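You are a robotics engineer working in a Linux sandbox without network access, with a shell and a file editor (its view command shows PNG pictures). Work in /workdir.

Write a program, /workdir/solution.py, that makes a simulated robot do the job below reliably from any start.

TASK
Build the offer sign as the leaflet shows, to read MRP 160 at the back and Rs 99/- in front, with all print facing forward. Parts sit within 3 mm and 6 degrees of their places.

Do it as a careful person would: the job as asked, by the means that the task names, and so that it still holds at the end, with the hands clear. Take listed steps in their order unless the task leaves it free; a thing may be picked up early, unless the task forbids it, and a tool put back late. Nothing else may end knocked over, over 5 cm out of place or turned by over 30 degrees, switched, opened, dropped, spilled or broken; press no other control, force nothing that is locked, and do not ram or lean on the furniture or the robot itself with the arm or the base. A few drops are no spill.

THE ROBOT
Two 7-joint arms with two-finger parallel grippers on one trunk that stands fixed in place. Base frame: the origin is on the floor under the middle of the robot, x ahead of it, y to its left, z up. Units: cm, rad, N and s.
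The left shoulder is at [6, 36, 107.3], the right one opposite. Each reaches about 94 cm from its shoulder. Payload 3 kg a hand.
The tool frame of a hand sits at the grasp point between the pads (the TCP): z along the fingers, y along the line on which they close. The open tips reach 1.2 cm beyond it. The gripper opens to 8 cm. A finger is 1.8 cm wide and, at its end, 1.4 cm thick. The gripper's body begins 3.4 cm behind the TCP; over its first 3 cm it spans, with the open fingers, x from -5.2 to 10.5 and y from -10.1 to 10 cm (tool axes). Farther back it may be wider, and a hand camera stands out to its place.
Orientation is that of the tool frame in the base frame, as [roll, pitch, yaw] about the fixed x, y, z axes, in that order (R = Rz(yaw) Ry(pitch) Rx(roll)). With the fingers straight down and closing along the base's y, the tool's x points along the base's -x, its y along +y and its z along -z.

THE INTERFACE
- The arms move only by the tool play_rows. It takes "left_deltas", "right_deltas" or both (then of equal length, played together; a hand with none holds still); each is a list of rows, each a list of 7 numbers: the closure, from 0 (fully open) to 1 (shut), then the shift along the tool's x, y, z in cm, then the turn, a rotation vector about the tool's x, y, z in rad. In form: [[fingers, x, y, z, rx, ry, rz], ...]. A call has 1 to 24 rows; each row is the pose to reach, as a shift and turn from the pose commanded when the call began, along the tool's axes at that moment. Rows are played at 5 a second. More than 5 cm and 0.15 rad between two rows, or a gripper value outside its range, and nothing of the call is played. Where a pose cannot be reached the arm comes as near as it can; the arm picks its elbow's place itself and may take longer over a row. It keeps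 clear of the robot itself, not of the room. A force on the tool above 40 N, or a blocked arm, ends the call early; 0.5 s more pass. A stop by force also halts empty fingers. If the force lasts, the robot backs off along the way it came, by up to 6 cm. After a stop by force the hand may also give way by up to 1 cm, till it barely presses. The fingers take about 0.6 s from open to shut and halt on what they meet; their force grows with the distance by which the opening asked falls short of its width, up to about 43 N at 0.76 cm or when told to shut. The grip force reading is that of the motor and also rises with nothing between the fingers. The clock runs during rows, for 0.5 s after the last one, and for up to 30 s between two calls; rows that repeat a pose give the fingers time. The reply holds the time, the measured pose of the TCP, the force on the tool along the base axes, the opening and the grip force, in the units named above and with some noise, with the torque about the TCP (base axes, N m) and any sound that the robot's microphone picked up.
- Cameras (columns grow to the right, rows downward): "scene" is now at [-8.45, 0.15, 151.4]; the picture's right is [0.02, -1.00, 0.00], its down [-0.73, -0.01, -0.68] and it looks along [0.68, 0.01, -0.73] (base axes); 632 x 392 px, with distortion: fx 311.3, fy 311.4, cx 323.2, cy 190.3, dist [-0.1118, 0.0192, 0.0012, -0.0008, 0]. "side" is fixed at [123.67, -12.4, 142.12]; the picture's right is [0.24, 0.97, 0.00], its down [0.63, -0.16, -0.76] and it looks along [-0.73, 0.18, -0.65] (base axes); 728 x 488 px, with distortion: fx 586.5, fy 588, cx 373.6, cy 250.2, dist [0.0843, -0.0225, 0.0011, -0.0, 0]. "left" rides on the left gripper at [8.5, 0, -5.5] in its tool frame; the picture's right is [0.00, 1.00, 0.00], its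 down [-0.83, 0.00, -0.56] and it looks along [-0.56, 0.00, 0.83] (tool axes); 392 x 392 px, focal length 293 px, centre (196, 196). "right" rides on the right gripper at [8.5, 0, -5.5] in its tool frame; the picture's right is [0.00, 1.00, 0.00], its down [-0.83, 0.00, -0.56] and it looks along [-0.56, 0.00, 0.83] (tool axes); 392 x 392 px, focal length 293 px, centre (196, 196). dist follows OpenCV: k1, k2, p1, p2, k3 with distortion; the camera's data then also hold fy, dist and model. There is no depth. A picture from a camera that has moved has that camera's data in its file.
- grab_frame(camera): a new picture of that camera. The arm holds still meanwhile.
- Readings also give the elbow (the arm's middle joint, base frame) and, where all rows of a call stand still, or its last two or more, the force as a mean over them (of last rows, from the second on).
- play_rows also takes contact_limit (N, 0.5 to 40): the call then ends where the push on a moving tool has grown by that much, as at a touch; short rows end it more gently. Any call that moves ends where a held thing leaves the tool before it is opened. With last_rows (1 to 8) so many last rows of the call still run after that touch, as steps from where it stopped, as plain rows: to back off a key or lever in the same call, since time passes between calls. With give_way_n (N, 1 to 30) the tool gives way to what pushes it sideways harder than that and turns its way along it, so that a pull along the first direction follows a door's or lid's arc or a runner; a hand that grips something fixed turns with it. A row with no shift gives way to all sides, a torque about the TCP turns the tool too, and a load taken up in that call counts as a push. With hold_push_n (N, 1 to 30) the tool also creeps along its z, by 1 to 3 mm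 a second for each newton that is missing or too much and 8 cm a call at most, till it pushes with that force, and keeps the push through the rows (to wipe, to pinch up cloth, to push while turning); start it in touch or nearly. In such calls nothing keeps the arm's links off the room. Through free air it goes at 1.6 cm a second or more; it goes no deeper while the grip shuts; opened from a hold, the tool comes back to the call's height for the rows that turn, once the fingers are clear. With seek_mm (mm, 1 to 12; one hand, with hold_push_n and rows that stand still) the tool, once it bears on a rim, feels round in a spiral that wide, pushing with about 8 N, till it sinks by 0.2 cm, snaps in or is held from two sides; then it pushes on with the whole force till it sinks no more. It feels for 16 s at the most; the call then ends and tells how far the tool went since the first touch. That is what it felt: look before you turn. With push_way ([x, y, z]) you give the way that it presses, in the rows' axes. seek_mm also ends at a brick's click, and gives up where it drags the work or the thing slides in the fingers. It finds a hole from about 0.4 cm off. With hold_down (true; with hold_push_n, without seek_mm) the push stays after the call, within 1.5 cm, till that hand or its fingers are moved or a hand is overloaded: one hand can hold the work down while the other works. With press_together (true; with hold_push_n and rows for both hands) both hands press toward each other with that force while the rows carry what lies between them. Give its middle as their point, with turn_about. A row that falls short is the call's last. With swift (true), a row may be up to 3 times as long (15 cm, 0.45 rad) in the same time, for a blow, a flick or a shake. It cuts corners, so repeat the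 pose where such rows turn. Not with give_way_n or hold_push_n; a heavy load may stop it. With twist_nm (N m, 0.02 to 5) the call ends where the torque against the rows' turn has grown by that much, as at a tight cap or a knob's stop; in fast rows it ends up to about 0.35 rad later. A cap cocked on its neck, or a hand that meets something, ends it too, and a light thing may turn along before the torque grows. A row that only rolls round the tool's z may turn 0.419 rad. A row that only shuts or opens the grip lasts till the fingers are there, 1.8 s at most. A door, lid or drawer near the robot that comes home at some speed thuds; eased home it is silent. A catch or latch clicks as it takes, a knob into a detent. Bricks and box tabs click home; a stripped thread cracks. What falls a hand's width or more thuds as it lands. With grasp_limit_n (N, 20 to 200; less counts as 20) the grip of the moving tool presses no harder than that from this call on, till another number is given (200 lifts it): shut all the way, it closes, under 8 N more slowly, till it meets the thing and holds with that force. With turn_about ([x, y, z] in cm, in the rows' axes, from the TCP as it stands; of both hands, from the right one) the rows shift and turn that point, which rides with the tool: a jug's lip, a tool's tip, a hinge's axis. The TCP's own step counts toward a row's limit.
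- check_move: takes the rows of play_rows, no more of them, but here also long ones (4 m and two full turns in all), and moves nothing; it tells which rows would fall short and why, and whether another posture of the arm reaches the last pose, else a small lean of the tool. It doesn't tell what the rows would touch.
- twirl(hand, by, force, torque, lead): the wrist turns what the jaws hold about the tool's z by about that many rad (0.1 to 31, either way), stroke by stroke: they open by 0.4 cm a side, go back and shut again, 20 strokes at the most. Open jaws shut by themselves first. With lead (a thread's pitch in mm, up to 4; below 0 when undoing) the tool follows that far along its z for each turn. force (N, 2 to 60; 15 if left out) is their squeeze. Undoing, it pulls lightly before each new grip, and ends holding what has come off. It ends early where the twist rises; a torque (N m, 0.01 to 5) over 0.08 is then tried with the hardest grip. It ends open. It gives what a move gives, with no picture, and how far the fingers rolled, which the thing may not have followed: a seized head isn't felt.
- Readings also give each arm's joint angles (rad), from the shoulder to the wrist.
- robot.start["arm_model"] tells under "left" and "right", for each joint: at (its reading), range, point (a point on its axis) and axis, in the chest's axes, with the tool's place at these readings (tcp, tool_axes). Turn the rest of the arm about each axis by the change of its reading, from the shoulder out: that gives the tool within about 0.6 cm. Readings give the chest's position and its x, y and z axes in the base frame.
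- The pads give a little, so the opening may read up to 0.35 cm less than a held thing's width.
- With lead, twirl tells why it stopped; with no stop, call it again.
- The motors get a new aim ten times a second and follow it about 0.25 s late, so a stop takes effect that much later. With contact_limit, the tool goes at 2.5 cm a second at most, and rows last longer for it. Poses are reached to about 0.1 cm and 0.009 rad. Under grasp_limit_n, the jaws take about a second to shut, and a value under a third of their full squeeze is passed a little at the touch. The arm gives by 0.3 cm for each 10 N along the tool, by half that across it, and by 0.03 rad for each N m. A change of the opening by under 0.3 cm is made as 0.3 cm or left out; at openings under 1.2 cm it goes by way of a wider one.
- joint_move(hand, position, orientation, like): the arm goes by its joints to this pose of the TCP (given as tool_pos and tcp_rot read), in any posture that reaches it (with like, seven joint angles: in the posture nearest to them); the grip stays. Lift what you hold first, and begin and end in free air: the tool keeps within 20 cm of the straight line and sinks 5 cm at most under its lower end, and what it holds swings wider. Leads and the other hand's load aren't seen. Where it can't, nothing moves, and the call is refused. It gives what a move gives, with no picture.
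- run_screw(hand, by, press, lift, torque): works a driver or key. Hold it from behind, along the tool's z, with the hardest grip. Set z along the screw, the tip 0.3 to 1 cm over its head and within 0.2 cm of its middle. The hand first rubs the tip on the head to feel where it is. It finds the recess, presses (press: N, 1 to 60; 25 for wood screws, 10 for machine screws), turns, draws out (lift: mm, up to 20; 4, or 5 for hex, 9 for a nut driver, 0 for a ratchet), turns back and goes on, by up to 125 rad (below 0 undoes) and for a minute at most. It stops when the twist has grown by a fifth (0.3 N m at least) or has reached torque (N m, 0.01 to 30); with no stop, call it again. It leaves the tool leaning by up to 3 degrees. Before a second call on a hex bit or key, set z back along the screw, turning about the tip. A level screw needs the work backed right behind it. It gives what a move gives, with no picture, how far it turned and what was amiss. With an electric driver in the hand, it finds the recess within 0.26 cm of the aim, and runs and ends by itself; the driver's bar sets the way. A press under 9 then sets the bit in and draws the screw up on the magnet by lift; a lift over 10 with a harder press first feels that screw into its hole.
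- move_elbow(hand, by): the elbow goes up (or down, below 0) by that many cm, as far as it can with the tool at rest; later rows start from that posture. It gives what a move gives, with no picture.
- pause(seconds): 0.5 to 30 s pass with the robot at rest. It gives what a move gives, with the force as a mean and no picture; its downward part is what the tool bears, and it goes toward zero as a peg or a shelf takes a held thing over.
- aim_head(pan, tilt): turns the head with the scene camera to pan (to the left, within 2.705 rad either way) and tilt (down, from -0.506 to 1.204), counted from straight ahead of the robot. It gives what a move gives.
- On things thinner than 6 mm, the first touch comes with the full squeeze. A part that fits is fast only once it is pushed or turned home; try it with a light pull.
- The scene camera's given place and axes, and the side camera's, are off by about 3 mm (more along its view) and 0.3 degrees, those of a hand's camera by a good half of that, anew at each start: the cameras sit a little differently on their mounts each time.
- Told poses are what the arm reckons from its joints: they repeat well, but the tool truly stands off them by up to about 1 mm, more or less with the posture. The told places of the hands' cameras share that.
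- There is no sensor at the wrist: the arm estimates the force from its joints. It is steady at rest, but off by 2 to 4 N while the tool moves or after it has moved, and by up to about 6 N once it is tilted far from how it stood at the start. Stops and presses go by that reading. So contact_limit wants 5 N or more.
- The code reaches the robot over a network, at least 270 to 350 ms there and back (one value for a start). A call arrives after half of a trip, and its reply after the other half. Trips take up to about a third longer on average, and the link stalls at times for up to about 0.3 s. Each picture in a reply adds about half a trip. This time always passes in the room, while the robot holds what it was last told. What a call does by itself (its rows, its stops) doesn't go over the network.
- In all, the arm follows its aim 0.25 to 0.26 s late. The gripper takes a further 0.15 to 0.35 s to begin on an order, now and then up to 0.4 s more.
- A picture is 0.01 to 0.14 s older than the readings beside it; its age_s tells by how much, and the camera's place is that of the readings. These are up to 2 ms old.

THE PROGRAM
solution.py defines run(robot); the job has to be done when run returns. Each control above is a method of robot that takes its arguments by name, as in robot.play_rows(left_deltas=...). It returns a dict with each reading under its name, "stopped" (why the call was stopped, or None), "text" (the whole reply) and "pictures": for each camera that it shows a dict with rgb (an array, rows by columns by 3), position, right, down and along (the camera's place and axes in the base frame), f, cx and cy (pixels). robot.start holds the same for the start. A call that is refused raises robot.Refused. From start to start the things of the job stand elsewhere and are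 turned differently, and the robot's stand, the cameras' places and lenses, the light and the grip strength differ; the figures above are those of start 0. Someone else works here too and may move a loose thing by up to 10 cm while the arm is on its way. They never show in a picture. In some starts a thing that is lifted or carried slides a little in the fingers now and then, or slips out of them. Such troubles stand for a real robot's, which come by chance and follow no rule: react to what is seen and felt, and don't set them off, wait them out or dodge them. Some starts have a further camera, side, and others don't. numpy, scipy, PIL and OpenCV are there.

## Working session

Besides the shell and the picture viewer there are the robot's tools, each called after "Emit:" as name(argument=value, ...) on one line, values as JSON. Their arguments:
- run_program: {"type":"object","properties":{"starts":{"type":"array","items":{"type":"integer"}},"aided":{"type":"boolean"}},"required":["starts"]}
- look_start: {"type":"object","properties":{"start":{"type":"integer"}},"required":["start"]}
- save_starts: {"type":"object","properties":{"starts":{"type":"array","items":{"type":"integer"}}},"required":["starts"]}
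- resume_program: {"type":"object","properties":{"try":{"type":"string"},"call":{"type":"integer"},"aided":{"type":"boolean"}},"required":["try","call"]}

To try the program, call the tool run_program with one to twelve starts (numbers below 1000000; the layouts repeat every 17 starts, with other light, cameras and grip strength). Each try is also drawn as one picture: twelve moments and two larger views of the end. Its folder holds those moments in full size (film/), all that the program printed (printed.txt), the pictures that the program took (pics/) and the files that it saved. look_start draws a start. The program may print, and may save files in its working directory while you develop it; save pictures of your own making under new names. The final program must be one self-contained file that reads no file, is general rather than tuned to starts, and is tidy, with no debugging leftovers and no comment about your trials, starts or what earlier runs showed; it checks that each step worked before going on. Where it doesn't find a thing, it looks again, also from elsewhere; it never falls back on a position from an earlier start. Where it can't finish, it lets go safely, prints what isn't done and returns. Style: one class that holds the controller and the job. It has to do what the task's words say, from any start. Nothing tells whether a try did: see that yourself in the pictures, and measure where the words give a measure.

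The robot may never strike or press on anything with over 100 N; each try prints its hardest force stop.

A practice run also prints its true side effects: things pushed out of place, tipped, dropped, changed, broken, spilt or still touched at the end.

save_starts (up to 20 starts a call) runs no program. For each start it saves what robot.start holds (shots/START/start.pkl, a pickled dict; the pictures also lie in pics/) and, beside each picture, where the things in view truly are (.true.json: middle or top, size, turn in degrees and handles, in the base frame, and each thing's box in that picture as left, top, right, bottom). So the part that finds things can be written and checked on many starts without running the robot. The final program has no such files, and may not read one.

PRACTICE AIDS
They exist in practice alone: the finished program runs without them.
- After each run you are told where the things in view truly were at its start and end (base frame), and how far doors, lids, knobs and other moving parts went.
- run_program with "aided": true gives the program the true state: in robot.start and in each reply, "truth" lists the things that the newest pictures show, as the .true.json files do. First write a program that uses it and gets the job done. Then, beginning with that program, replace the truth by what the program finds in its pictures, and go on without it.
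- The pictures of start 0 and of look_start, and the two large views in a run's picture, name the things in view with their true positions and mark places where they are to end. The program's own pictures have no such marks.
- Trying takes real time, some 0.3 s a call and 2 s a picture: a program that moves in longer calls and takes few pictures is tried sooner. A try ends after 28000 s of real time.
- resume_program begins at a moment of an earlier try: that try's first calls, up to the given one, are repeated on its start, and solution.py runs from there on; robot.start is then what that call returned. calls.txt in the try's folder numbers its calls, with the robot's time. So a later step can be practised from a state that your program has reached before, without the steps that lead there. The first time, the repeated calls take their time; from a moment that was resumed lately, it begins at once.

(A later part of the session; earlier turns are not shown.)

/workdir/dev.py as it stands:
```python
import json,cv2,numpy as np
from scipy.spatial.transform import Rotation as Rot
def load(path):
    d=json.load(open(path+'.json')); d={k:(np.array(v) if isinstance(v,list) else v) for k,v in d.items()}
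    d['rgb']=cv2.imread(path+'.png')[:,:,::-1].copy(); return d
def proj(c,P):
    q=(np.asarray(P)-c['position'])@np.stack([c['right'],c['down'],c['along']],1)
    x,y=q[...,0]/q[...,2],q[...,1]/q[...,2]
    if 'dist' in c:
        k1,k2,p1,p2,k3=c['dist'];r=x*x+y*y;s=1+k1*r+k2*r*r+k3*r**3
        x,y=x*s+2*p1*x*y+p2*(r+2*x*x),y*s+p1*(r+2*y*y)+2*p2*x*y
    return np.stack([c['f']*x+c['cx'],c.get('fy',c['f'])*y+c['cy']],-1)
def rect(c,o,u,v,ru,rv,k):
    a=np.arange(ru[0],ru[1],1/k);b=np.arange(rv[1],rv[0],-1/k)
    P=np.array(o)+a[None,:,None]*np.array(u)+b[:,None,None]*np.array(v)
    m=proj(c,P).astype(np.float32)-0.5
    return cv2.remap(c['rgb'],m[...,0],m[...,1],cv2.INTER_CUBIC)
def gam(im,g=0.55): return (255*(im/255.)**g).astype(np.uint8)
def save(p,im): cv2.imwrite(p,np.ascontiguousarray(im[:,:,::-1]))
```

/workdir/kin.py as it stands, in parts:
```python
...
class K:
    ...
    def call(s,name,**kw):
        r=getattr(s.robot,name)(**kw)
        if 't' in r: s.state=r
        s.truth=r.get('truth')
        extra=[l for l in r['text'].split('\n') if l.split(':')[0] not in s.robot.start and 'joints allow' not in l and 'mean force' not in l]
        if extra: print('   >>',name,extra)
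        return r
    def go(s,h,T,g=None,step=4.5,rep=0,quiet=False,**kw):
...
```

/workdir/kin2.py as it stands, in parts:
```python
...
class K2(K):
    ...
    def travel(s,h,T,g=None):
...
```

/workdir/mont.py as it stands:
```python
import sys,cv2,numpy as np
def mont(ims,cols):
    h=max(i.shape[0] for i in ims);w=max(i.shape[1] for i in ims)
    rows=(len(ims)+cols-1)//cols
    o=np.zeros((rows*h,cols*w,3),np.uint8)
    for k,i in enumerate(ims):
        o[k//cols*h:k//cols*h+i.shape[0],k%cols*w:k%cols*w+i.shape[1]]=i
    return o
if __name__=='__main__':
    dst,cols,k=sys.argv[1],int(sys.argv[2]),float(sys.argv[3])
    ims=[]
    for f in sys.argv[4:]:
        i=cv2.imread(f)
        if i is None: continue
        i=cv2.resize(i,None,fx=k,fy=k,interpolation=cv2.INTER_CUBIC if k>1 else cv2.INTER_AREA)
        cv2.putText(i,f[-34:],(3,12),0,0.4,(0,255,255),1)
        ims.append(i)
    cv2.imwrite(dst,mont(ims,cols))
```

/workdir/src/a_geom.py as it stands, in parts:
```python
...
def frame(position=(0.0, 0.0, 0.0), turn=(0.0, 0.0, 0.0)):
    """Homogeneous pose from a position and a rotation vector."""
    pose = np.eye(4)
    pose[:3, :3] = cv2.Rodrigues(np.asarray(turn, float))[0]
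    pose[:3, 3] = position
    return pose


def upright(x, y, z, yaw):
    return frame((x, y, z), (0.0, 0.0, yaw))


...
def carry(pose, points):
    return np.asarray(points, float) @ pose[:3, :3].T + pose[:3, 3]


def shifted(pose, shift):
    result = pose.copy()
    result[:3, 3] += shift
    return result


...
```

Emit:
run_program(starts=[2], aided=true)

```text
start 2: the program ran to its end; ended at 111 s after 55 calls; force stops 0; side effects: none; picture: runs/005_start2/film.png
truly, at the start (base frame, cm): sign base middle [63.6, 7.9, 76.9], turned 1.0 degrees; red word block middle [84.2, 9.5, 76.3], turned 166.0 degrees; white one block middle [62.5, -0.8, 76.3], turned 178.0 degrees; white six block middle [73.4, -4.8, 76.3], turned 122.0 degrees; white zero block middle [48.6, 8.2, 76.3], turned -89.0 degrees; green word block middle [44.6, 16.7, 76.3], turned -177.0 degrees; yellow nine block middle [65.3, -9.1, 76.3], turned 151.0 degrees; yellow nine block middle [48.1, -2.7, 76.3], turned 144.0 degrees; yellow stroke block middle [87.1, 20.6, 76.3], turned 56.0 degrees; sign post middle [76.8, 18.0, 79.3], turned -89.0 degrees; sign post middle [81.6, 18.1, 79.3], turned -89.0 degrees; sign header middle [60.3, 18.2, 77.1], turned -2.0 degrees; sign leaflet middle [66.1, 35.6, 87.3], turned 5.0 degrees; post holder middle [79.2, 18.1, 75.5], turned 91.0 degrees; yellow five block middle [77.5, 8.5, 76.3], turned -2.0 degrees; white eight block middle [48.2, 1.5, 76.3], turned -4.0 degrees
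truly, at the end (base frame, cm): sign base middle [63.6, 7.9, 76.9], turned 1.0 degrees; red word block middle [84.2, 9.5, 76.3], turned 166.0 degrees; white one block middle [61.4, 8.3, 80.9], turned 1.0 degrees; white six block middle [73.4, -4.8, 76.3], turned 122.0 degrees; white zero block middle [48.6, 8.2, 76.3], turned -89.0 degrees; green word block middle [44.6, 16.7, 76.3], turned -177.0 degrees; yellow nine block middle [61.5, 3.7, 77.1], turned 2.0 degrees; yellow nine block middle [48.1, -2.7, 76.3], turned 144.0 degrees; yellow stroke block middle [87.1, 20.6, 76.3], turned 56.0 degrees; sign post middle [76.8, 18.0, 79.3], turned -89.0 degrees; sign post middle [81.6, 18.1, 79.3], turned -89.0 degrees; sign header middle [60.3, 18.2, 77.1], turned -2.0 degrees; white eight block middle [48.2, 1.5, 76.3], turned -4.0 degrees; sign leaflet middle [66.1, 35.6, 87.3], turned 5.0 degrees; yellow five block middle [77.5, 8.5, 76.3], turned -2.0 degrees
 0.5 ] fk [0.11 0.  ] w 64.2
(array([[ 0.41687469,  0.89346981,  0.        ,  1.14599949, -0.00005791,  1.10215839,  0.41685756]]), array([ True]))
right t 87.4 to [76. -5. 90.] err [-0.03 -0.1   0.04] [ 0.004  0.002 -0.001] F [0.0, 0.7, 0.1] op 1.23 0.0 q [ 0.32  0.89  0.14  1.15 -0.12  1.1   0.47] fk [0.03 0.  ] w 67.8
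(array([[ 0.40655267,  0.99185238,  0.        ,  0.96957104, -0.00006597,  1.18020427,  0.40653063]]), array([ True]))
right t 88.6 to [78. -5. 90.] err [-0.01 -0.13 -0.01] [ 0.004  0.002 -0.001] F [-0.8, -0.8, -0.2] op 1.23 0.1 q [ 0.33  0.99  0.13  0.98 -0.12  1.18  0.45] fk [0.08 0.  ] w 69.6
(array([[ 0.40157214,  1.05660877,  0.        ,  0.85261594, -0.00007076,  1.23240299,  0.40154598]]), array([ True]))
right t 89.8 to [79. -5. 90.] err [-0.03 -0.19 -0.02] [0.004 0.    0.001] F [-0.9, 0.2, 0.9] op 1.23 0.1 q [ 0.33  1.05  0.13  0.87 -0.12  1.22  0.44] fk [0.04 0.  ] w 70.5
(array([[ 0.39670831,  1.15203518,  0.        ,  0.67929195, -0.00007719,  1.31030056,  0.39667503]]), array([ True]))
right t 91.1 to [80. -5. 90.] err [-0.01 -0.18 -0.06] [0.004 0.002 0.001] F [-0.9, 0.2, 0.9] op 1.23 0.1 q [ 0.34  1.14  0.13  0.71 -0.12  1.3   0.43] fk [0.09 0.  ] w 71.4
(array([[ 0.3872995 ,  1.20207382,  0.        ,  0.55162227, -0.00008368,  1.39071851,  0.38726201]]), array([False]))
   >> play_rows ['right hand out of reach, approached as far as the arm can: row 1 (row 1: the arm is stretched; short by 1.4 cm and 0.0 rad)']
right t 92.3 to [82. -5. 90.] err [-1.46 -0.18 -0.08] [ 0.004 -0.    -0.002] F [-0.6, 0.6, 0.5] op 1.23 0.1 q [ 0.36  1.25  0.11  0.5  -0.1   1.39  0.41] fk [0.07 0.  ] w 71.9
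right t 95.4 trav [ 50.  -8. 105.] err [-0.06 -0.03  0.01] [-0.002 -0.002 -0.005] q [ 0.37 -0.06  0.2   2.2   0.01  1.    0.56] ik [ 0.57 -0.05  0.    2.19  0.    1.01  0.57]
right t 96.7 trav [ 50.  -8. 100.] err [-0.03  0.04  0.13] [-0.004  0.002 -0.004] q [ 0.37  0.01  0.2   2.25 -0.    0.89  0.58] ik [0.57 0.01 0.   2.25 0.   0.88 0.57]
left t 100.0 trav [ 50.  16. 110.] err [ 0.03  0.07 -0.1 ] [0.002 0.001 0.003] q [ 0.39 -0.01  0.23  2.01 -0.48  1.53 -0.83] ik [ 0.62 -0.01  0.    2.01 -0.48  1.53 -0.83]
right t 103.9 trav [ 50.  -8. 100.] err [-0.05  0.09  0.06] [-0.006 -0.002 -0.002] q [ 0.36  0.01  0.21  2.25 -0.01  0.88 -0.99] ik [ 0.57  0.01  0.    2.25  0.    0.88 -1.  ]
right t 110.3 trav [ 50.  -8. 100.] err [0.01 0.04 0.04] [-0.001  0.001 -0.004] q [ 0.36  0.01  0.21  2.25 -0.    0.88  1.79] ik [0.57 0.01 0.   2.25 0.   0.88 1.79]
```

```bash
cd /workdir; cut -c1-260 runs/005_start2/printed.txt; ls runs/005_start2/pics | grep png | tr '\n' ' '
```

```text
left t 1.3 to [ 62.87  29.85 112.38] err [-0.04  0.06  0.  ] [-0.    -0.002 -0.   ] F [0.9, -1.2, 0.2] op 8.0 0.1 q [ 0.09  0.04  0.02  1.88 -0.    1.22  0.11] fk [0.11 0.  ] w 54.8
left t 3.8 to [ 36.  30. 116.] err [-0.07  0.01 -0.08] [ 0.002 -0.003  0.002] F [1.0, -0.5, 0.0] op 8.0 0.1 q [ 0.13 -0.82  0.05  2.56  0.04  1.4   0.16] fk [0.06 0.  ] w 36.5
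right t 5.7 trav [62.5 -0.8 96. ] err [-0.01 -0.01 -0.02] [ 0.002 -0.002 -0.004] q [ 0.44  0.47  0.13  1.72 -0.07  0.96  0.64] ik [ 0.56  0.47  0.    1.71 -0.    0.96  0.59]
right t 8.4 to [62.5 -0.8 78. ] err [-0.07  0.05 -0.02] [ 0.006 -0.    -0.002] F [1.7, -0.3, 1.3] op 3.23 0.1 q [ 0.47  0.77  0.1   1.72 -0.11  0.65  0.66] fk [0.07 0.  ] w 58.3
right t 10.3 to [62.5 -0.8 78. ] err [-0.06  0.04  0.  ] [-0.004 -0.002 -0.002] F [0.7, -0.9, 0.7] op 1.8 36.3 q [ 0.47  0.77  0.09  1.72 -0.11  0.65  0.66] fk [0.09 0.  ] w 58.4
right t 12.8 to [62.5 -0.8 96. ] err [ 0.    0.05 -0.04] [-0.006  0.    -0.002] F [0.9, -0.4, 0.3] op 1.8 35.7 q [ 0.45  0.47  0.12  1.71 -0.07  0.97  0.64] fk [0.1 0. ] w 58.6
right t 19.3 trav [61.39  8.35 98.  ] err [-0.02  0.02  0.05] [-0.001 -0.002 -0.004] q [ 0.19  0.68  0.65  1.45 -0.43  1.15 -2.26] ik [ 0.68  0.58  0.    1.47 -0.    1.09 -2.49]
right t 21.8 to [61.39  8.35 85.  ] err [-0.09  0.01 -0.05] [-0.     0.002  0.003] F [1.5, -0.5, -0.3] op 1.8 36.2 q [ 0.23  0.86  0.56  1.5  -0.52  0.94 -2.21] fk [0.05 0.  ] w 62.6
   >> play_rows ["stopped in row 8 (right hand): the force on the tool changed by as much as was asked; the commanded pose now lies on the row's line, as far along as the tool got"]
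right t 24.9 to [61.39  8.35 81.5 ] err [0.03 0.05 2.1 ] [-0.    -0.     0.003] F [1.6, 0.8, 2.3] op 1.8 35.8 q [ 0.24  0.88  0.55  1.5  -0.53  0.92 -2.21] fk [0.06 0.  ] w 62.7
TRUTH [('sign base', [63.6, 7.9, 76.9], 1.0, 0, [74.0, 79.8]), ('white one block', [61.3, 8.3, 81.9], 1.0, 0, [79.6, 84.2])]
right t 28.6 to [61.42  8.4  83.6 ] err [-0.07 -0.04 -0.07] [0. 0. 0.] F [-0.6, -1.1, 1.3] op 2.6 0.0 q [ 0.24  0.88  0.55  1.5  -0.54  0.92 -2.21] fk [0.09 0.  ] w 62.6
right t 30.4 to [61.42  8.4  93.6 ] err [-0.09 -0.05 -0.06] [0. 0. 0.] F [1.0, -0.6, 0.6] op 2.6 0.0 q [ 0.2   0.73  0.62  1.49 -0.46  1.07 -2.24] fk [0.12 0.  ] w 62.8
TRUTH [('sign base', [63.6, 7.9, 76.9], 1.0, 0, [74.0, 79.8]), ('white one block', [61.4, 8.3, 80.9], 1.0, 0, [78.6, 83.2])]
right t 39.8 trav [65.3 -9.1 96. ] err [-0.11 -0.02 -0.08] [ 0.002  0.001 -0.001] q [0.42 0.42 0.   1.79 0.   0.94 0.93] ik [ 0.43  0.42  0.    1.78 -0.    0.94  0.93]
right t 42.3 to [65.3 -9.1 78.6] err [-0.19 -0.04 -0.08] [ 0.001  0.002 -0.001] F [-0.9, -0.1, 1.9] op 3.2 0.1 q [0.42 0.72 0.   1.8  0.   0.62 0.93] fk [0.03 0.  ] w 56.7
right t 44.2 to [65.3 -9.1 78.6] err [-0.09 -0.04 -0.07] [ 0.001  0.002 -0.001] F [-0.5, 0.0, 1.4] op 1.73 35.7 q [0.42 0.72 0.   1.79 0.   0.63 0.93] fk [0.06 0.  ] w 56.8
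right t 46.5 to [65.3 -9.1 96. ] err [-0.16 -0.08 -0.13] [ 0.001  0.002 -0.001] F [1.2, -1.0, 0.9] op 1.73 35.9 q [0.43 0.42 0.   1.79 0.   0.94 0.93] fk [0.05 0.  ] w 56.9
right t 53.7 trav [61.5   3.55 98.  ] err [-0.11 -0.05 -0.04] [ 0.001  0.    -0.009] q [ 0.12  0.57  0.61  1.61 -0.36  1.07 -2.33] ik [ 0.62  0.49  0.    1.62 -0.    1.03 -2.55]
right t 56.1 to [61.5   3.55 83.  ] err [-0.1  -0.03 -0.05] [-0.    -0.002  0.   ] F [-0.4, 0.0, 1.0] op 1.73 35.8 q [ 0.18  0.79  0.51  1.66 -0.5   0.83 -2.26] fk [0.12 0.  ] w 59.7
   >> play_rows ["stopped in row 12 (right hand): the force on the tool changed by as much as was asked; the commanded pose now lies on the row's line, as far along as the tool got"]
right t 60.0 to [61.5   3.55 78.6 ] err [-0.01  0.02  1.72] [ 0.007 -0.007  0.   ] F [1.7, 3.1, 1.8] op 1.73 35.7 q [ 0.19  0.84  0.49  1.64 -0.52  0.78 -2.24] fk [0.07 0.  ] w 59.9
TRUTH [('sign base', [63.6, 7.9, 76.9], 1.0, 0, [74.0, 79.8]), ('yellow nine block', [61.3, 3.5, 78.2], 1.0, 1, [75.9, 80.5]), ('yellow nine block', [48.1, -2.7, 76.3], 144.0, 0, [74.0, 78.6])]
right t 63.7 to [61.49  3.57 80.32] err [-0.05 -0.02 -0.02] [-0.007  0.007 -0.   ] F [1.6, -0.7, 1.0] op 2.23 0.0 q [ 0.2   0.84  0.49  1.64 -0.52  0.79 -2.25] fk [0.08 0.  ] w 60.0
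right t 65.8 to [61.49  3.57 90.32] err [-0.01  0.03  0.04] [-0.007  0.005 -0.002] F [0.2, -0.9, 0.8] op 2.23 0.1 q [ 0.14  0.68  0.57  1.65 -0.43  0.94 -2.29] fk [0.12 0.  ] w 59.8
TRUTH [('sign base', [63.6, 7.9, 76.9], 1.0, 0, [74.0, 79.8]), ('yellow nine block', [61.5, 3.7, 77.1], 1.0, 0, [74.8, 79.4]), ('yellow nine block', [48.1, -2.7, 76.3], 144.0, 0, [74.0, 78.6])]
right t 69.4 to [61.5   3.55 84.  ] err [-0.03 -0.05  0.  ] [-0.011  0.007 -0.002] F [-0.6, 0.1, 0.5] op 1.23 0.0 q [ 0.18  0.78  0.52  1.64 -0.49  0.86 -2.26] fk [0.05 0.  ] w 60.0
   >> play_rows ["stopped in row 14 (right hand): the force on the tool changed by as much as was asked; the commanded pose now lies on the row's line, as far along as the tool got"]
right t 73.1 to [61.5   3.55 79.  ] err [-0.08  0.03  1.67] [-0.009  0.007  0.   ] F [0.7, -1.3, 1.2] op 1.23 0.0 q [ 0.2   0.84  0.5   1.63 -0.52  0.82 -2.25] fk [0.12 0.  ] w 60.3
TRUTH [('sign base', [63.6, 7.9, 76.9], 1.0, 0, [74.0, 79.8]), ('yellow nine block', [61.5, 3.7, 77.1], 2.0, 1, [74.8, 79.4]), ('yellow nine block', [48.1, -2.7, 76.3], 144.0, 0, [74.0, 78.6])]
right t 77.7 to [61.42  3.58 95.67] err [ 0.02 -0.19 -0.05] [-0.002 -0.    -0.002] F [0.4, -0.3, 2.0] op 1.23 0.1 q [ 0.12  0.61  0.61  1.62 -0.39  1.05 -2.32] fk [0.12 0.  ] w 60.4
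right t 84.4 trav [ 55.  -5. 100.] err [-0.04 -0.13  0.03] [ 0.004 -0.    -0.005] q [ 0.34  0.17  0.22  2.05 -0.04  0.93  0.6 ] ik [0.56 0.17 0.   2.04 0.   0.93 0.56]
(array([[ 0.43907411,  0.74683346,  0.        ,  1.40540098, -0.00004384,  0.98939325,  0.43906081]]), array([ True]))
right t 86.3 to [72. -5. 90.] err [-0.06 -0.12 -0.02] [ 0.004  0.004 -0.001] F [0.8, -0.4, 1.3] op 1.23 0.0 q [ 0.32  0.75  0.15  1.41 -0.12  0.99  0.5 ] fk [0.11 0.  ] w 64.2
(array([[ 0.41687469,  0.89346981,  0.        ,  1.14599949, -0.00005791,  1.10215839,  0.41685756]]), array([ True]))
right t 87.4 to [76. -5. 90.] err [-0.03 -0.1   0.04] [ 0.004  0.002 -0.001] F [0.0, 0.7, 0.1] op 1.23 0.0 q [ 0.32  0.89  0.14  1.15 -0.12  1.1   0.47] fk [0.03 0.  ] w 67.8
(array([[ 0.40655267,  0.99185238,  0.        ,  0.96957104, -0.00006597,  1.18020427,  0.40653063]]), array([ True]))
right t 88.6 to [78. -5. 90.] err [-0.01 -0.13 -0.01] [ 0.004  0.002 -0.001] F [-0.8, -0.8, -0.2] op 1.23 0.1 q [ 0.33  0.99  0.13  0.98 -0.12  1.18  0.45] fk [0.08 0.  ] w 69.6
(array([[ 0.40157214,  1.05660877,  0.        ,  0.85261594, -0.00007076,  1.23240299,  0.40154598]]), array([ True]))
right t 89.8 to [79. -5. 90.] err [-0.03 -0.19 -0.02] [0.004 0.    0.001] F [-0.9, 0.2, 0.9] op 1.23 0.1 q [ 0.33  1.05  0.13  0.87 -0.12  1.22  0.44] fk [0.04 0.  ] w 70.5
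(array([[ 0.39670831,  1.15203518,  0.        ,  0.67929195, -0.00007719,  1.31030056,  0.39667503]]), array([ True]))
right t 91.1 to [80. -5. 90.] err [-0.01 -0.18 -0.06] [0.004 0.002 0.001] F [-0.9, 0.2, 0.9] op 1.23 0.1 q [ 0.34  1.14  0.13  0.71 -0.12  1.3   0.43] fk [0.09 0.  ] w 71.4
(array([[ 0.3872995 ,  1.20207382,  0.        ,  0.55162227, -0.00008368,  1.39071851,  0.38726201]]), array([False]))
   >> play_rows ['right hand out of reach, approached as far as the arm can: row 1 (row 1: the arm is stretched; short by 1.4 cm and 0.0 rad)']
right t 92.3 to [82. -5. 90.] err [-1.46 -0.18 -0.08] [ 0.004 -0.    -0.002] F [-0.6, 0.6, 0.5] op 1.23 0.1 q [ 0.36  1.25  0.11  0.5  -0.1   1.39  0.41] fk [0.07 0.  ] w 71.9
right t 95.4 trav [ 50.  -8. 105.] err [-0.06 -0.03  0.01] [-0.002 -0.002 -0.005] q [ 0.37 -0.06  0.2   2.2   0.01  1.    0.56] ik [ 0.57 -0.05  0.    2.19  0.    1.01  0.57]
right t 96.7 trav [ 50.  -8. 100.] err [-0.03  0.04  0.13] [-0.004  0.002 -0.004] q [ 0.37  0.01  0.2   2.25 -0.    0.89  0.58] ik [0.57 0.01 0.   2.25 0.   0.88 0.57]
left t 100.0 trav [ 50.  16. 110.] err [ 0.03  0.07 -0.1 ] [0.002 0.001 0.003] q [ 0.39 -0.01  0.23  2.01 -0.48  1.53 -0.83] ik [ 0.62 -0.01  0.    2.01 -0.48  1.53 -0.83]
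right t 103.9 trav [ 50.  -8. 100.] err [-0.05  0.09  0.06] [-0.006 -0.002 -0.002] q [ 0.36  0.01  0.21  2.25 -0.01  0.88 -0.99] ik [ 0.57  0.01  0.    2.25  0.    0.88 -1.  ]
right t 110.3 trav [ 50.  -8. 100.] err [0.01 0.04 0.04] [-0.001  0.001 -0.004] q [ 0.36  0.01  0.21  2.25 -0.    0.88  1.79] ik [0.57 0.01 0.   2.25 0.   0.88 1.79]
000_left.png 000_right.png 000_scene.png 000_side.png 013_right.png 016_side.png 021_right.png 034_right.png 037_side.png 042_right.png 048_side.png 065_left.png 068_left.png 072_left.png 
```

```bash
cd /workdir; python3 - <<'E'
from dev import *
from mont import mont
import sys
exec(open('src/a_geom.py').read())
def down(p,yaw,pitch=0.0):
    return frame(p,(0,0,yaw))@frame(turn=(np.pi,0,0))@frame(turn=(0,pitch,0))
ims=[]
for k,yaw,u in(('065',180,(1,0,0)),('068',270,(0,1,0)),('072',110,(0,1,0))):
    c=load(f'runs/005_start2/pics/{k}_left')
    T=down((50,-8,100),np.radians(yaw))
    im=gam(rect(c,T[:3,3],T[:3,:3]@u,(0,0,1),(-14,14),(-3,17),30),0.7)
    for x in range(-14,14): cv2.line(im,((x+14)*30,0),((x+14)*30,600),(255,255,0) if x%5==0 else (90,90,0),1)
    for y in range(-3,17): cv2.line(im,(0,(17-y)*30),(840,(17-y)*30),(255,255,0) if y%5==0 else (90,90,0),1)
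    ims.append(im); print(c['position'])
ims.append(cv2.resize(c['rgb'][::-1,::-1],None,fx=1.5,fy=1.5))
save('v/a.png',mont(ims,2))
E
```

```text
[ 49.91  19.93 119.34]
[ 49.89  19.96 119.34]
[ 49.89  19.96 119.34]
```

View /workdir/v/a.png

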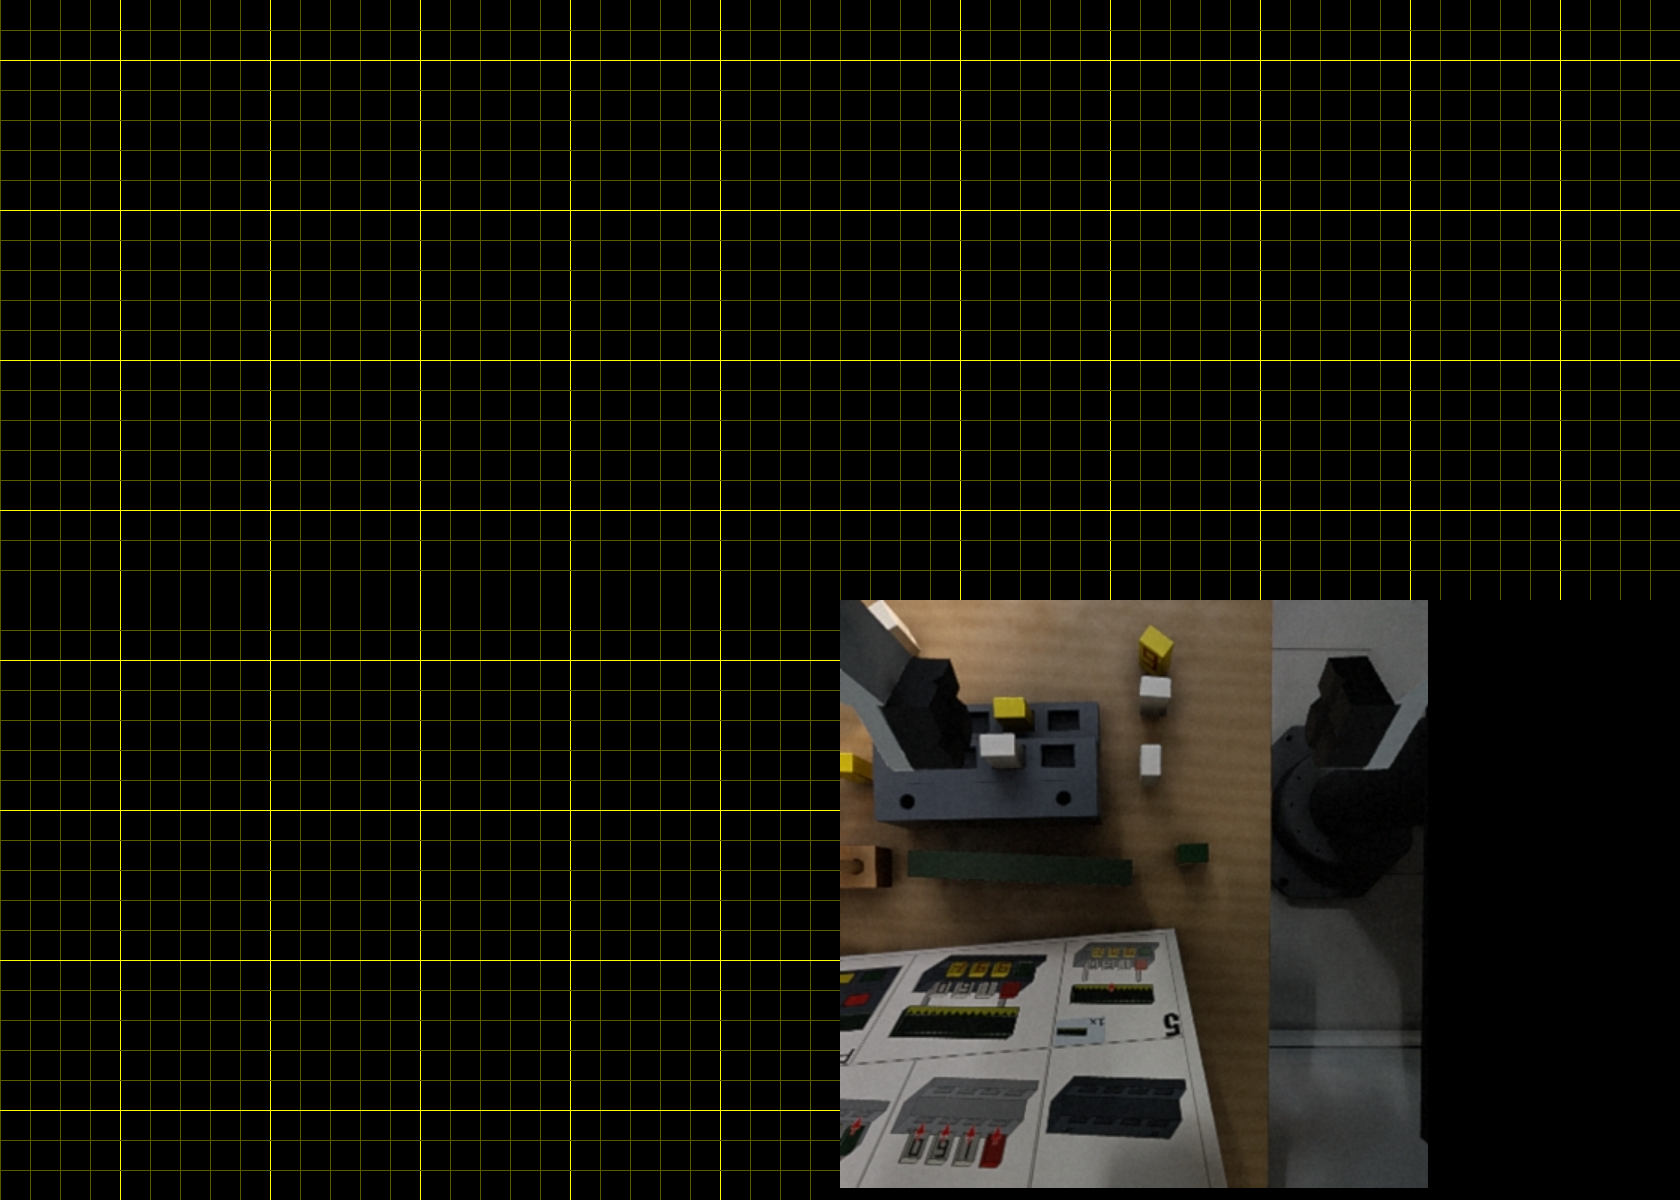

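```bash
cd /workdir
cat > solution.py <<'E'
import sys; sys.path.insert(0,'/workdir')
from kin2 import *
np.set_printoptions(suppress=True,linewidth=200)
def run(robot):
    k=K2(robot); d=np.radians; pi=np.pi
    k.go('left',shifted(k.aim['left'],(0,0,10)))
    k.travel('right',down((50,-8,106),d(180)),g=0.775)
    k.travel('left',down((50,14,108),d(90),d(-50)))
    robot.grab_frame(camera='left')
    k.travel('right',down((50,-8,106),d(270)))
    robot.grab_frame(camera='left')
    k.travel('right',down((50,-8,106),d(110)))
    robot.grab_frame(camera='left')
    k.travel('right',down((36,-34,112),pi))
    R='left'
    k.travel(R,down((55,14,108),pi))
    def truth(n,cam='side'):
        robot.grab_frame(camera=cam); k.call('pause',seconds=0.5); print('TRUTH',[(t['name'],t['centre'],t['yaw'],t['tilt'],t['foot_top_z']) for t in k.truth if n in t['name'] or 'base' in t['name']])
    B=upright(63.6,7.9,74,d(1.3))
    def pick(p,yaw,g):
        k.travel(R,down((p[0],p[1],96),yaw),g=g)
        robot.grab_frame(camera=R)
        k.go(R,down(p,yaw),step=2.5,rep=1)
        robot.grab_frame(camera=R)
        k.go(R,k.aim[R],g=1.0,rep=2)
        k.go(R,down((p[0],p[1],98),yaw),step=2.5)
        robot.grab_frame(camera=R)
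    def place(l,yaw,z0,z1,g,name):
        p=carry(B,(*l,0))
        k.travel(R,down((p[0],p[1],98),yaw))
        k.go(R,down((p[0],p[1],z0),yaw),rep=2,step=2.5)
        truth(name,R)
        k.go(R,down((p[0],p[1],z1),yaw),step=0.3,contact_limit=12)
        truth(name)
        k.go(R,k.aim[R],g=g,rep=2)
        k.go(R,shifted(k.aim[R],(0,0,8)),step=2)
        truth(name,R)
    pick((76.8,18.0,83.1),d(180),0.65)
    place((-7,4.25),d(180),89,84,0.7,'post')
    pick((81.6,18.1,83.1),d(180),0.65)
    place((7,4.25),d(180),89,84,0.7,'post')
    pick((60.3,18.2,79.4),d(178),0.5)
    place((0,4.25),d(181.3),94,87,0.55,'header')
E
```

```text
(no output)
```

Emit:
run_program(starts=[2], aided=true)

```text
start 2: the program ran to its end; ended at 109 s after 65 calls; force stops 0; side effects: none; picture: runs/006_start2/film.png
truly, at the start (base frame, cm): sign base middle [63.6, 7.9, 76.9], turned 1.0 degrees; red word block middle [84.2, 9.5, 76.3], turned 166.0 degrees; white one block middle [62.5, -0.8, 76.3], turned 178.0 degrees; white six block middle [73.4, -4.8, 76.3], turned 122.0 degrees; white zero block middle [48.6, 8.2, 76.3], turned -89.0 degrees; green word block middle [44.6, 16.7, 76.3], turned -177.0 degrees; yellow nine block middle [65.3, -9.1, 76.3], turned 151.0 degrees; yellow nine block middle [48.1, -2.7, 76.3], turned 144.0 degrees; yellow stroke block middle [87.1, 20.6, 76.3], turned 56.0 degrees; sign post middle [76.8, 18.0, 79.3], turned -89.0 degrees; sign post middle [81.6, 18.1, 79.3], turned -89.0 degrees; sign header middle [60.3, 18.2, 77.1], turned -2.0 degrees; sign leaflet middle [66.1, 35.6, 87.3], turned 5.0 degrees; post holder middle [79.2, 18.1, 75.5], turned 91.0 degrees; yellow five block middle [77.5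, 8.5, 76.3], turned -2.0 degrees; white eight block middle [48.2, 1.5, 76.3], turned -4.0 degrees
truly, at the end (base frame, cm): sign base middle [63.6, 7.9, 76.9], turned 1.0 degrees; red word block middle [84.2, 9.5, 76.3], turned 166.0 degrees; white one block middle [62.5, -0.8, 76.3], turned 178.0 degrees; white six block middle [73.4, -4.8, 76.3], turned 122.0 degrees; white zero block middle [48.6, 8.2, 76.3], turned -89.0 degrees; green word block middle [44.6, 16.7, 76.3], turned -177.0 degrees; yellow nine block middle [65.3, -9.1, 76.3], turned 151.0 degrees; yellow nine block middle [48.1, -2.7, 76.3], turned 144.0 degrees; yellow stroke block middle [87.1, 20.6, 76.3], turned 56.0 degrees; sign post middle [56.5, 12.0, 81.5], turned -88.0 degrees; sign post middle [70.5, 12.4, 81.5], turned -89.0 degrees; sign header middle [63.4, 12.2, 87.6], turned 2.0 degrees; yellow five block middle [77.5, 8.5, 76.3], turned -2.0 degrees; sign leaflet middle [66.1, 35.6, 87.3], turned 5.0 degrees; post holder middle [79.2, 18.1, 75.5], turned 91.0 degrees; white eight block middle [48.2, 1.5, 76.3], turned -4.0 degrees
[ 0.007  0.    -0.002] F [1.8, 0.3, -0.2] op 2.4 0.0 q [ 0.23  0.56  0.14  1.63 -0.09  0.96  0.41] fk [0.12 0.  ] w 60.3
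TRUTH [('sign base', [63.6, 7.9, 76.9], 1.0, 0, [74.0, 79.8]), ('sign post', [56.5, 12.0, 81.5], -89.0, 0, [76.8, 86.3]), ('sign post', [70.5, 12.3, 81.5], -89.0, 0, [76.8, 86.3]), ('post holder', [79.2, 18.1, 75.5], 91.0, 0, [74.0, 77.0])]
left t 82.8 trav [60.3 18.2 96. ] err [-0.15  0.01 -0.1 ] [ 0.004 -0.007  0.   ] q [ 0.17  0.2   0.15  2.12 -0.05  0.82  0.32] ik [ 0.32  0.2   0.    2.11 -0.    0.83  0.28]
left t 86.0 to [60.3 18.2 79.4] err [-0.02  0.05 -0.05] [ 0.005 -0.004  0.   ] F [1.0, -1.3, 0.1] op 4.0 0.0 q [ 0.2   0.54  0.1   2.12 -0.13  0.48  0.37] fk [0.09 0.  ] w 48.9
left t 88.5 to [60.3 18.2 79.4] err [-0.01  0.05 -0.06] [ 0.005 -0.004  0.   ] F [1.5, -1.5, 0.0] op 2.4 36.0 q [ 0.2   0.54  0.11  2.13 -0.13  0.48  0.37] fk [0.07 0.  ] w 48.8
left t 91.0 to [60.3 18.2 98. ] err [-0.1  -0.05 -0.06] [ 0.007 -0.002  0.   ] F [1.3, -0.6, -1.8] op 2.4 36.2 q [ 0.17  0.17  0.15  2.1  -0.04  0.87  0.31] fk [0.1 0. ] w 49.5
left t 92.9 trav [63.5  12.15 98.  ] err [ 0.01  0.01 -0.07] [ 0.007 -0.002  0.003] q [ 0.24  0.32  0.17  1.89 -0.07  0.94  0.47] ik [0.39 0.32 0.   1.89 0.   0.94 0.42]
left t 94.5 to [63.5  12.15 94.  ] err [-0.07  0.02 -0.08] [ 0.006 -0.003  0.004] F [2.2, -1.8, 0.0] op 2.4 36.0 q [ 0.24  0.37  0.16  1.92 -0.09  0.85  0.48] fk [0.01 0.  ] w 53.9
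TRUTH [('sign base', [63.6, 7.9, 76.9], 1.0, 0, [74.0, 79.8]), ('sign header', [63.4, 12.2, 91.7], 2.0, 0, [88.6, 94.8])]
   >> play_rows ["stopped in row 18 (left hand): the force on the tool changed by as much as was asked; the commanded pose now lies on the row's line, as far along as the tool got"]
left t 101.0 to [63.5  12.15 87.  ] err [ 0.05 -0.04  2.85] [ 0.006 -0.003  0.004] F [1.1, -1.2, 1.4] op 2.4 36.5 q [ 0.25  0.44  0.15  1.93 -0.1   0.77  0.49] fk [0.04 0.  ] w 53.6
TRUTH [('sign base', [63.6, 7.9, 76.9], 1.0, 0, [74.0, 79.8]), ('sign header', [63.4, 12.1, 87.6], 2.0, 0, [84.5, 90.7])]
left t 105.0 to [63.55 12.11 89.85] err [-0.11  0.08  0.01] [0. 0. 0.] F [0.5, -1.9, 0.8] op 3.6 0.0 q [ 0.25  0.44  0.15  1.94 -0.1   0.77  0.49] fk [0.11 0.  ] w 53.4
left t 106.9 to [63.55 12.11 97.85] err [-0.11  0.1  -0.03] [-0.001 -0.     0.002] F [0.7, -0.6, -0.1] op 3.6 0.1 q [ 0.24  0.32  0.17  1.9  -0.07  0.93  0.47] fk [0.11 0.  ] w 54.5
TRUTH [('sign base', [63.6, 7.9, 76.9], 1.0, 0, [74.0, 79.8]), ('sign header', [63.4, 12.2, 87.6], 2.0, 0, [84.5, 90.7])]
```

```bash
cd /workdir; cut -c1-330 runs/006_start2/printed.txt | grep -v trav | sed 's/ q \[.*//' ; ls runs/006_start2/pics | grep png | tr '\n' ' '
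```

```text
left t 1.3 to [ 62.87  29.85 112.38] err [-0.06  0.06  0.05] [-0.    -0.002 -0.   ] F [0.7, -1.2, 0.1] op 8.0 0.1
left t 29.4 to [76.8 18.  83.1] err [0.02 0.03 0.  ] [ 0.002  0.001 -0.004] F [1.0, -1.4, 0.7] op 2.81 0.0
left t 32.0 to [76.8 18.  83.1] err [0.02 0.03 0.01] [ 0.001 -0.    -0.004] F [1.0, -1.5, 0.7] op 1.2 36.2
left t 34.2 to [76.8 18.  98. ] err [0.01 0.01 0.01] [ 0.002  0.002 -0.004] F [1.0, -0.9, 0.1] op 1.2 35.9
left t 39.1 to [56.51 11.99 89.  ] err [ 0.01  0.03 -0.08] [ 0.002 -0.    -0.004] F [1.1, -0.9, 0.2] op 1.2 35.9
TRUTH [('sign base', [63.6, 7.9, 76.9], 1.0, 0, [74.0, 79.8]), ('sign post', [56.5, 12.0, 85.2], -89.0, 0, [80.4, 89.9]), ('sign post', [81.6, 18.1, 79.3], -89.0, 0, [74.6, 84.1]), ('post holder', [79.2, 18.1, 75.5], 91.0, 0, [74.0, 77.0])]
   >> play_rows ["stopped in row 16 (left hand): the force on the tool changed by as much as was asked; the commanded pose now lies on the row's line, as far along as the tool got"]
left t 45.2 to [56.51 11.99 84.  ] err [ 0.04 -0.08  1.31] [ 0.001  0.002 -0.004] F [0.3, 0.1, 1.0] op 1.2 36.0
TRUTH [('sign base', [63.6, 7.9, 76.9], 1.0, 0, [74.0, 79.8]), ('sign post', [56.5, 12.0, 81.6], -89.0, 1, [76.8, 86.3]), ('sign post', [81.6, 18.1, 79.3], -89.0, 0, [74.6, 84.1]), ('post holder', [79.2, 18.1, 75.5], 91.0, 0, [74.0, 77.0])]
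left t 49.1 to [56.55 11.91 85.31] err [-0.02  0.07  0.01] [-0.002 -0.     0.008] F [0.8, -0.2, 0.0] op 2.4 0.1
left t 50.7 to [56.55 11.91 93.31] err [-0.03  0.08 -0.06] [-0.002 -0.002  0.008] F [1.0, -0.7, -0.9] op 2.4 0.0
TRUTH [('sign base', [63.6, 7.9, 76.9], 1.0, 0, [74.0, 79.8]), ('sign post', [56.5, 12.0, 81.5], -89.0, 0, [76.8, 86.3]), ('sign post', [81.6, 18.1, 79.3], -89.0, 0, [74.6, 84.1]), ('post holder', [79.2, 18.1, 75.5], 91.0, 0, [74.0, 77.0])]
left t 58.1 to [81.6 18.1 83.1] err [-0.04  0.19  0.  ] [-0.002 -0.     0.001] F [1.1, -1.6, 0.7] op 2.8 0.0
left t 60.5 to [81.6 18.1 83.1] err [-0.03  0.19  0.02] [-0.002 -0.     0.001] F [1.2, -1.6, 0.7] op 1.2 36.0
left t 62.6 to [81.6 18.1 98. ] err [-0.12  0.23 -0.03] [-0.002  0.004  0.001] F [1.4, -0.5, -0.3] op 1.2 36.3
left t 67.1 to [70.5  12.31 89.  ] err [-0.02  0.14  0.06] [ 0.001 -0.002  0.002] F [1.6, 0.2, 0.3] op 1.2 36.0
TRUTH [('sign base', [63.6, 7.9, 76.9], 1.0, 0, [74.0, 79.8]), ('sign post', [56.5, 12.0, 81.5], -89.0, 0, [76.8, 86.3]), ('sign post', [70.5, 12.5, 85.3], -89.0, 0, [80.5, 90.0]), ('post holder', [79.2, 18.1, 75.5], 91.0, 0, [74.0, 77.0])]
   >> play_rows ["stopped in row 16 (left hand): the force on the tool changed by as much as was asked; the commanded pose now lies on the row's line, as far along as the tool got"]
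left t 73.3 to [70.5  12.31 84.  ] err [-0.03  0.1   1.32] [-0.006  0.002  0.002] F [1.2, -1.7, 0.3] op 1.2 35.7
TRUTH [('sign base', [63.6, 7.9, 76.9], 1.0, 0, [74.0, 79.8]), ('sign post', [56.5, 12.0, 81.5], -89.0, 0, [76.8, 86.3]), ('sign post', [70.5, 12.4, 81.6], -89.0, 1, [76.8, 86.3]), ('post holder', [79.2, 18.1, 75.5], 91.0, 0, [74.0, 77.0])]
left t 77.3 to [70.47 12.41 85.32] err [ 0.01  0.05 -0.01] [ 0.007  0.    -0.002] F [1.3, -1.3, -0.1] op 2.4 0.0
left t 79.4 to [70.47 12.41 93.32] err [-0.02  0.    0.03] [ 0.007  0.    -0.002] F [1.8, 0.3, -0.2] op 2.4 0.0
TRUTH [('sign base', [63.6, 7.9, 76.9], 1.0, 0, [74.0, 79.8]), ('sign post', [56.5, 12.0, 81.5], -89.0, 0, [76.8, 86.3]), ('sign post', [70.5, 12.3, 81.5], -89.0, 0, [76.8, 86.3]), ('post holder', [79.2, 18.1, 75.5], 91.0, 0, [74.0, 77.0])]
left t 86.0 to [60.3 18.2 79.4] err [-0.02  0.05 -0.05] [ 0.005 -0.004  0.   ] F [1.0, -1.3, 0.1] op 4.0 0.0
left t 88.5 to [60.3 18.2 79.4] err [-0.01  0.05 -0.06] [ 0.005 -0.004  0.   ] F [1.5, -1.5, 0.0] op 2.4 36.0
left t 91.0 to [60.3 18.2 98. ] err [-0.1  -0.05 -0.06] [ 0.007 -0.002  0.   ] F [1.3, -0.6, -1.8] op 2.4 36.2
left t 94.5 to [63.5  12.15 94.  ] err [-0.07  0.02 -0.08] [ 0.006 -0.003  0.004] F [2.2, -1.8, 0.0] op 2.4 36.0
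TRUTH [('sign base', [63.6, 7.9, 76.9], 1.0, 0, [74.0, 79.8]), ('sign header', [63.4, 12.2, 91.7], 2.0, 0, [88.6, 94.8])]
   >> play_rows ["stopped in row 18 (left hand): the force on the tool changed by as much as was asked; the commanded pose now lies on the row's line, as far along as the tool got"]
left t 101.0 to [63.5  12.15 87.  ] err [ 0.05 -0.04  2.85] [ 0.006 -0.003  0.004] F [1.1, -1.2, 1.4] op 2.4 36.5
TRUTH [('sign base', [63.6, 7.9, 76.9], 1.0, 0, [74.0, 79.8]), ('sign header', [63.4, 12.1, 87.6], 2.0, 0, [84.5, 90.7])]
left t 105.0 to [63.55 12.11 89.85] err [-0.11  0.08  0.01] [0. 0. 0.] F [0.5, -1.9, 0.8] op 3.6 0.0
left t 106.9 to [63.55 12.11 97.85] err [-0.11  0.1  -0.03] [-0.001 -0.     0.002] F [0.7, -0.6, -0.1] op 3.6 0.1
TRUTH [('sign base', [63.6, 7.9, 76.9], 1.0, 0, [74.0, 79.8]), ('sign header', [63.4, 12.2, 87.6], 2.0, 0, [84.5, 90.7])]
000_left.png 000_right.png 000_scene.png 000_side.png 005_left.png 007_left.png 011_left.png 016_left.png 018_left.png 022_left.png 026_left.png 030_side.png 035_left.png 038_left.png 041_left.png 044_left.png 048_left.png 052_side.png 057_left.png 060_left.png 063_left.png 066_left.png 070_left.png 074_side.png 079_left.png 
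```

```bash
cd /workdir; python3 - <<'E'
from dev import *
from mont import mont
import sys
exec(open('src/a_geom.py').read())
def down(p,yaw,pitch=0.0):
    return frame(p,(0,0,yaw))@frame(turn=(np.pi,0,0))@frame(turn=(0,pitch,0))
ims=[]
for k,yaw,u in(('005',180,(1,0,0)),('007',270,(0,1,0)),('011',110,(0,1,0))):
    c=load(f'runs/006_start2/pics/{k}_left')
    T=down((50,-8,106),np.radians(yaw))
    im=gam(rect(c,T[:3,3],T[:3,:3]@u,(0,0,1),(-14,14),(-3,17),26),0.7)
    for x in range(-14,14): cv2.line(im,((x+14)*26,0),((x+14)*26,600),(255,255,0) if x%5==0 else (90,90,0),1)
    for y in range(-3,17): cv2.line(im,(0,(17-y)*26),(840,(17-y)*26),(255,255,0) if y%5==0 else (90,90,0),1)
    ims.append(im); print(c['position'])
ims.append(cv2.resize(c['rgb'][::-1,::-1],None,fx=1.3,fy=1.3))
save('v/a.png',mont(ims,2))
ims=[cv2.resize(gam(load(f'runs/006_start2/pics/{k}_left')['rgb'][::-1,::-1],0.75),None,fx=1.25,fy=1.25,interpolation=cv2.INTER_CUBIC) for k in('016','018','026','048','057','060','066','070','079')]
save('v/b.png',mont(ims,3))
E
```

```text
[ 49.89  23.83 105.1 ]
[ 49.89  23.83 105.1 ]
[ 49.89  23.82 105.1 ]
```

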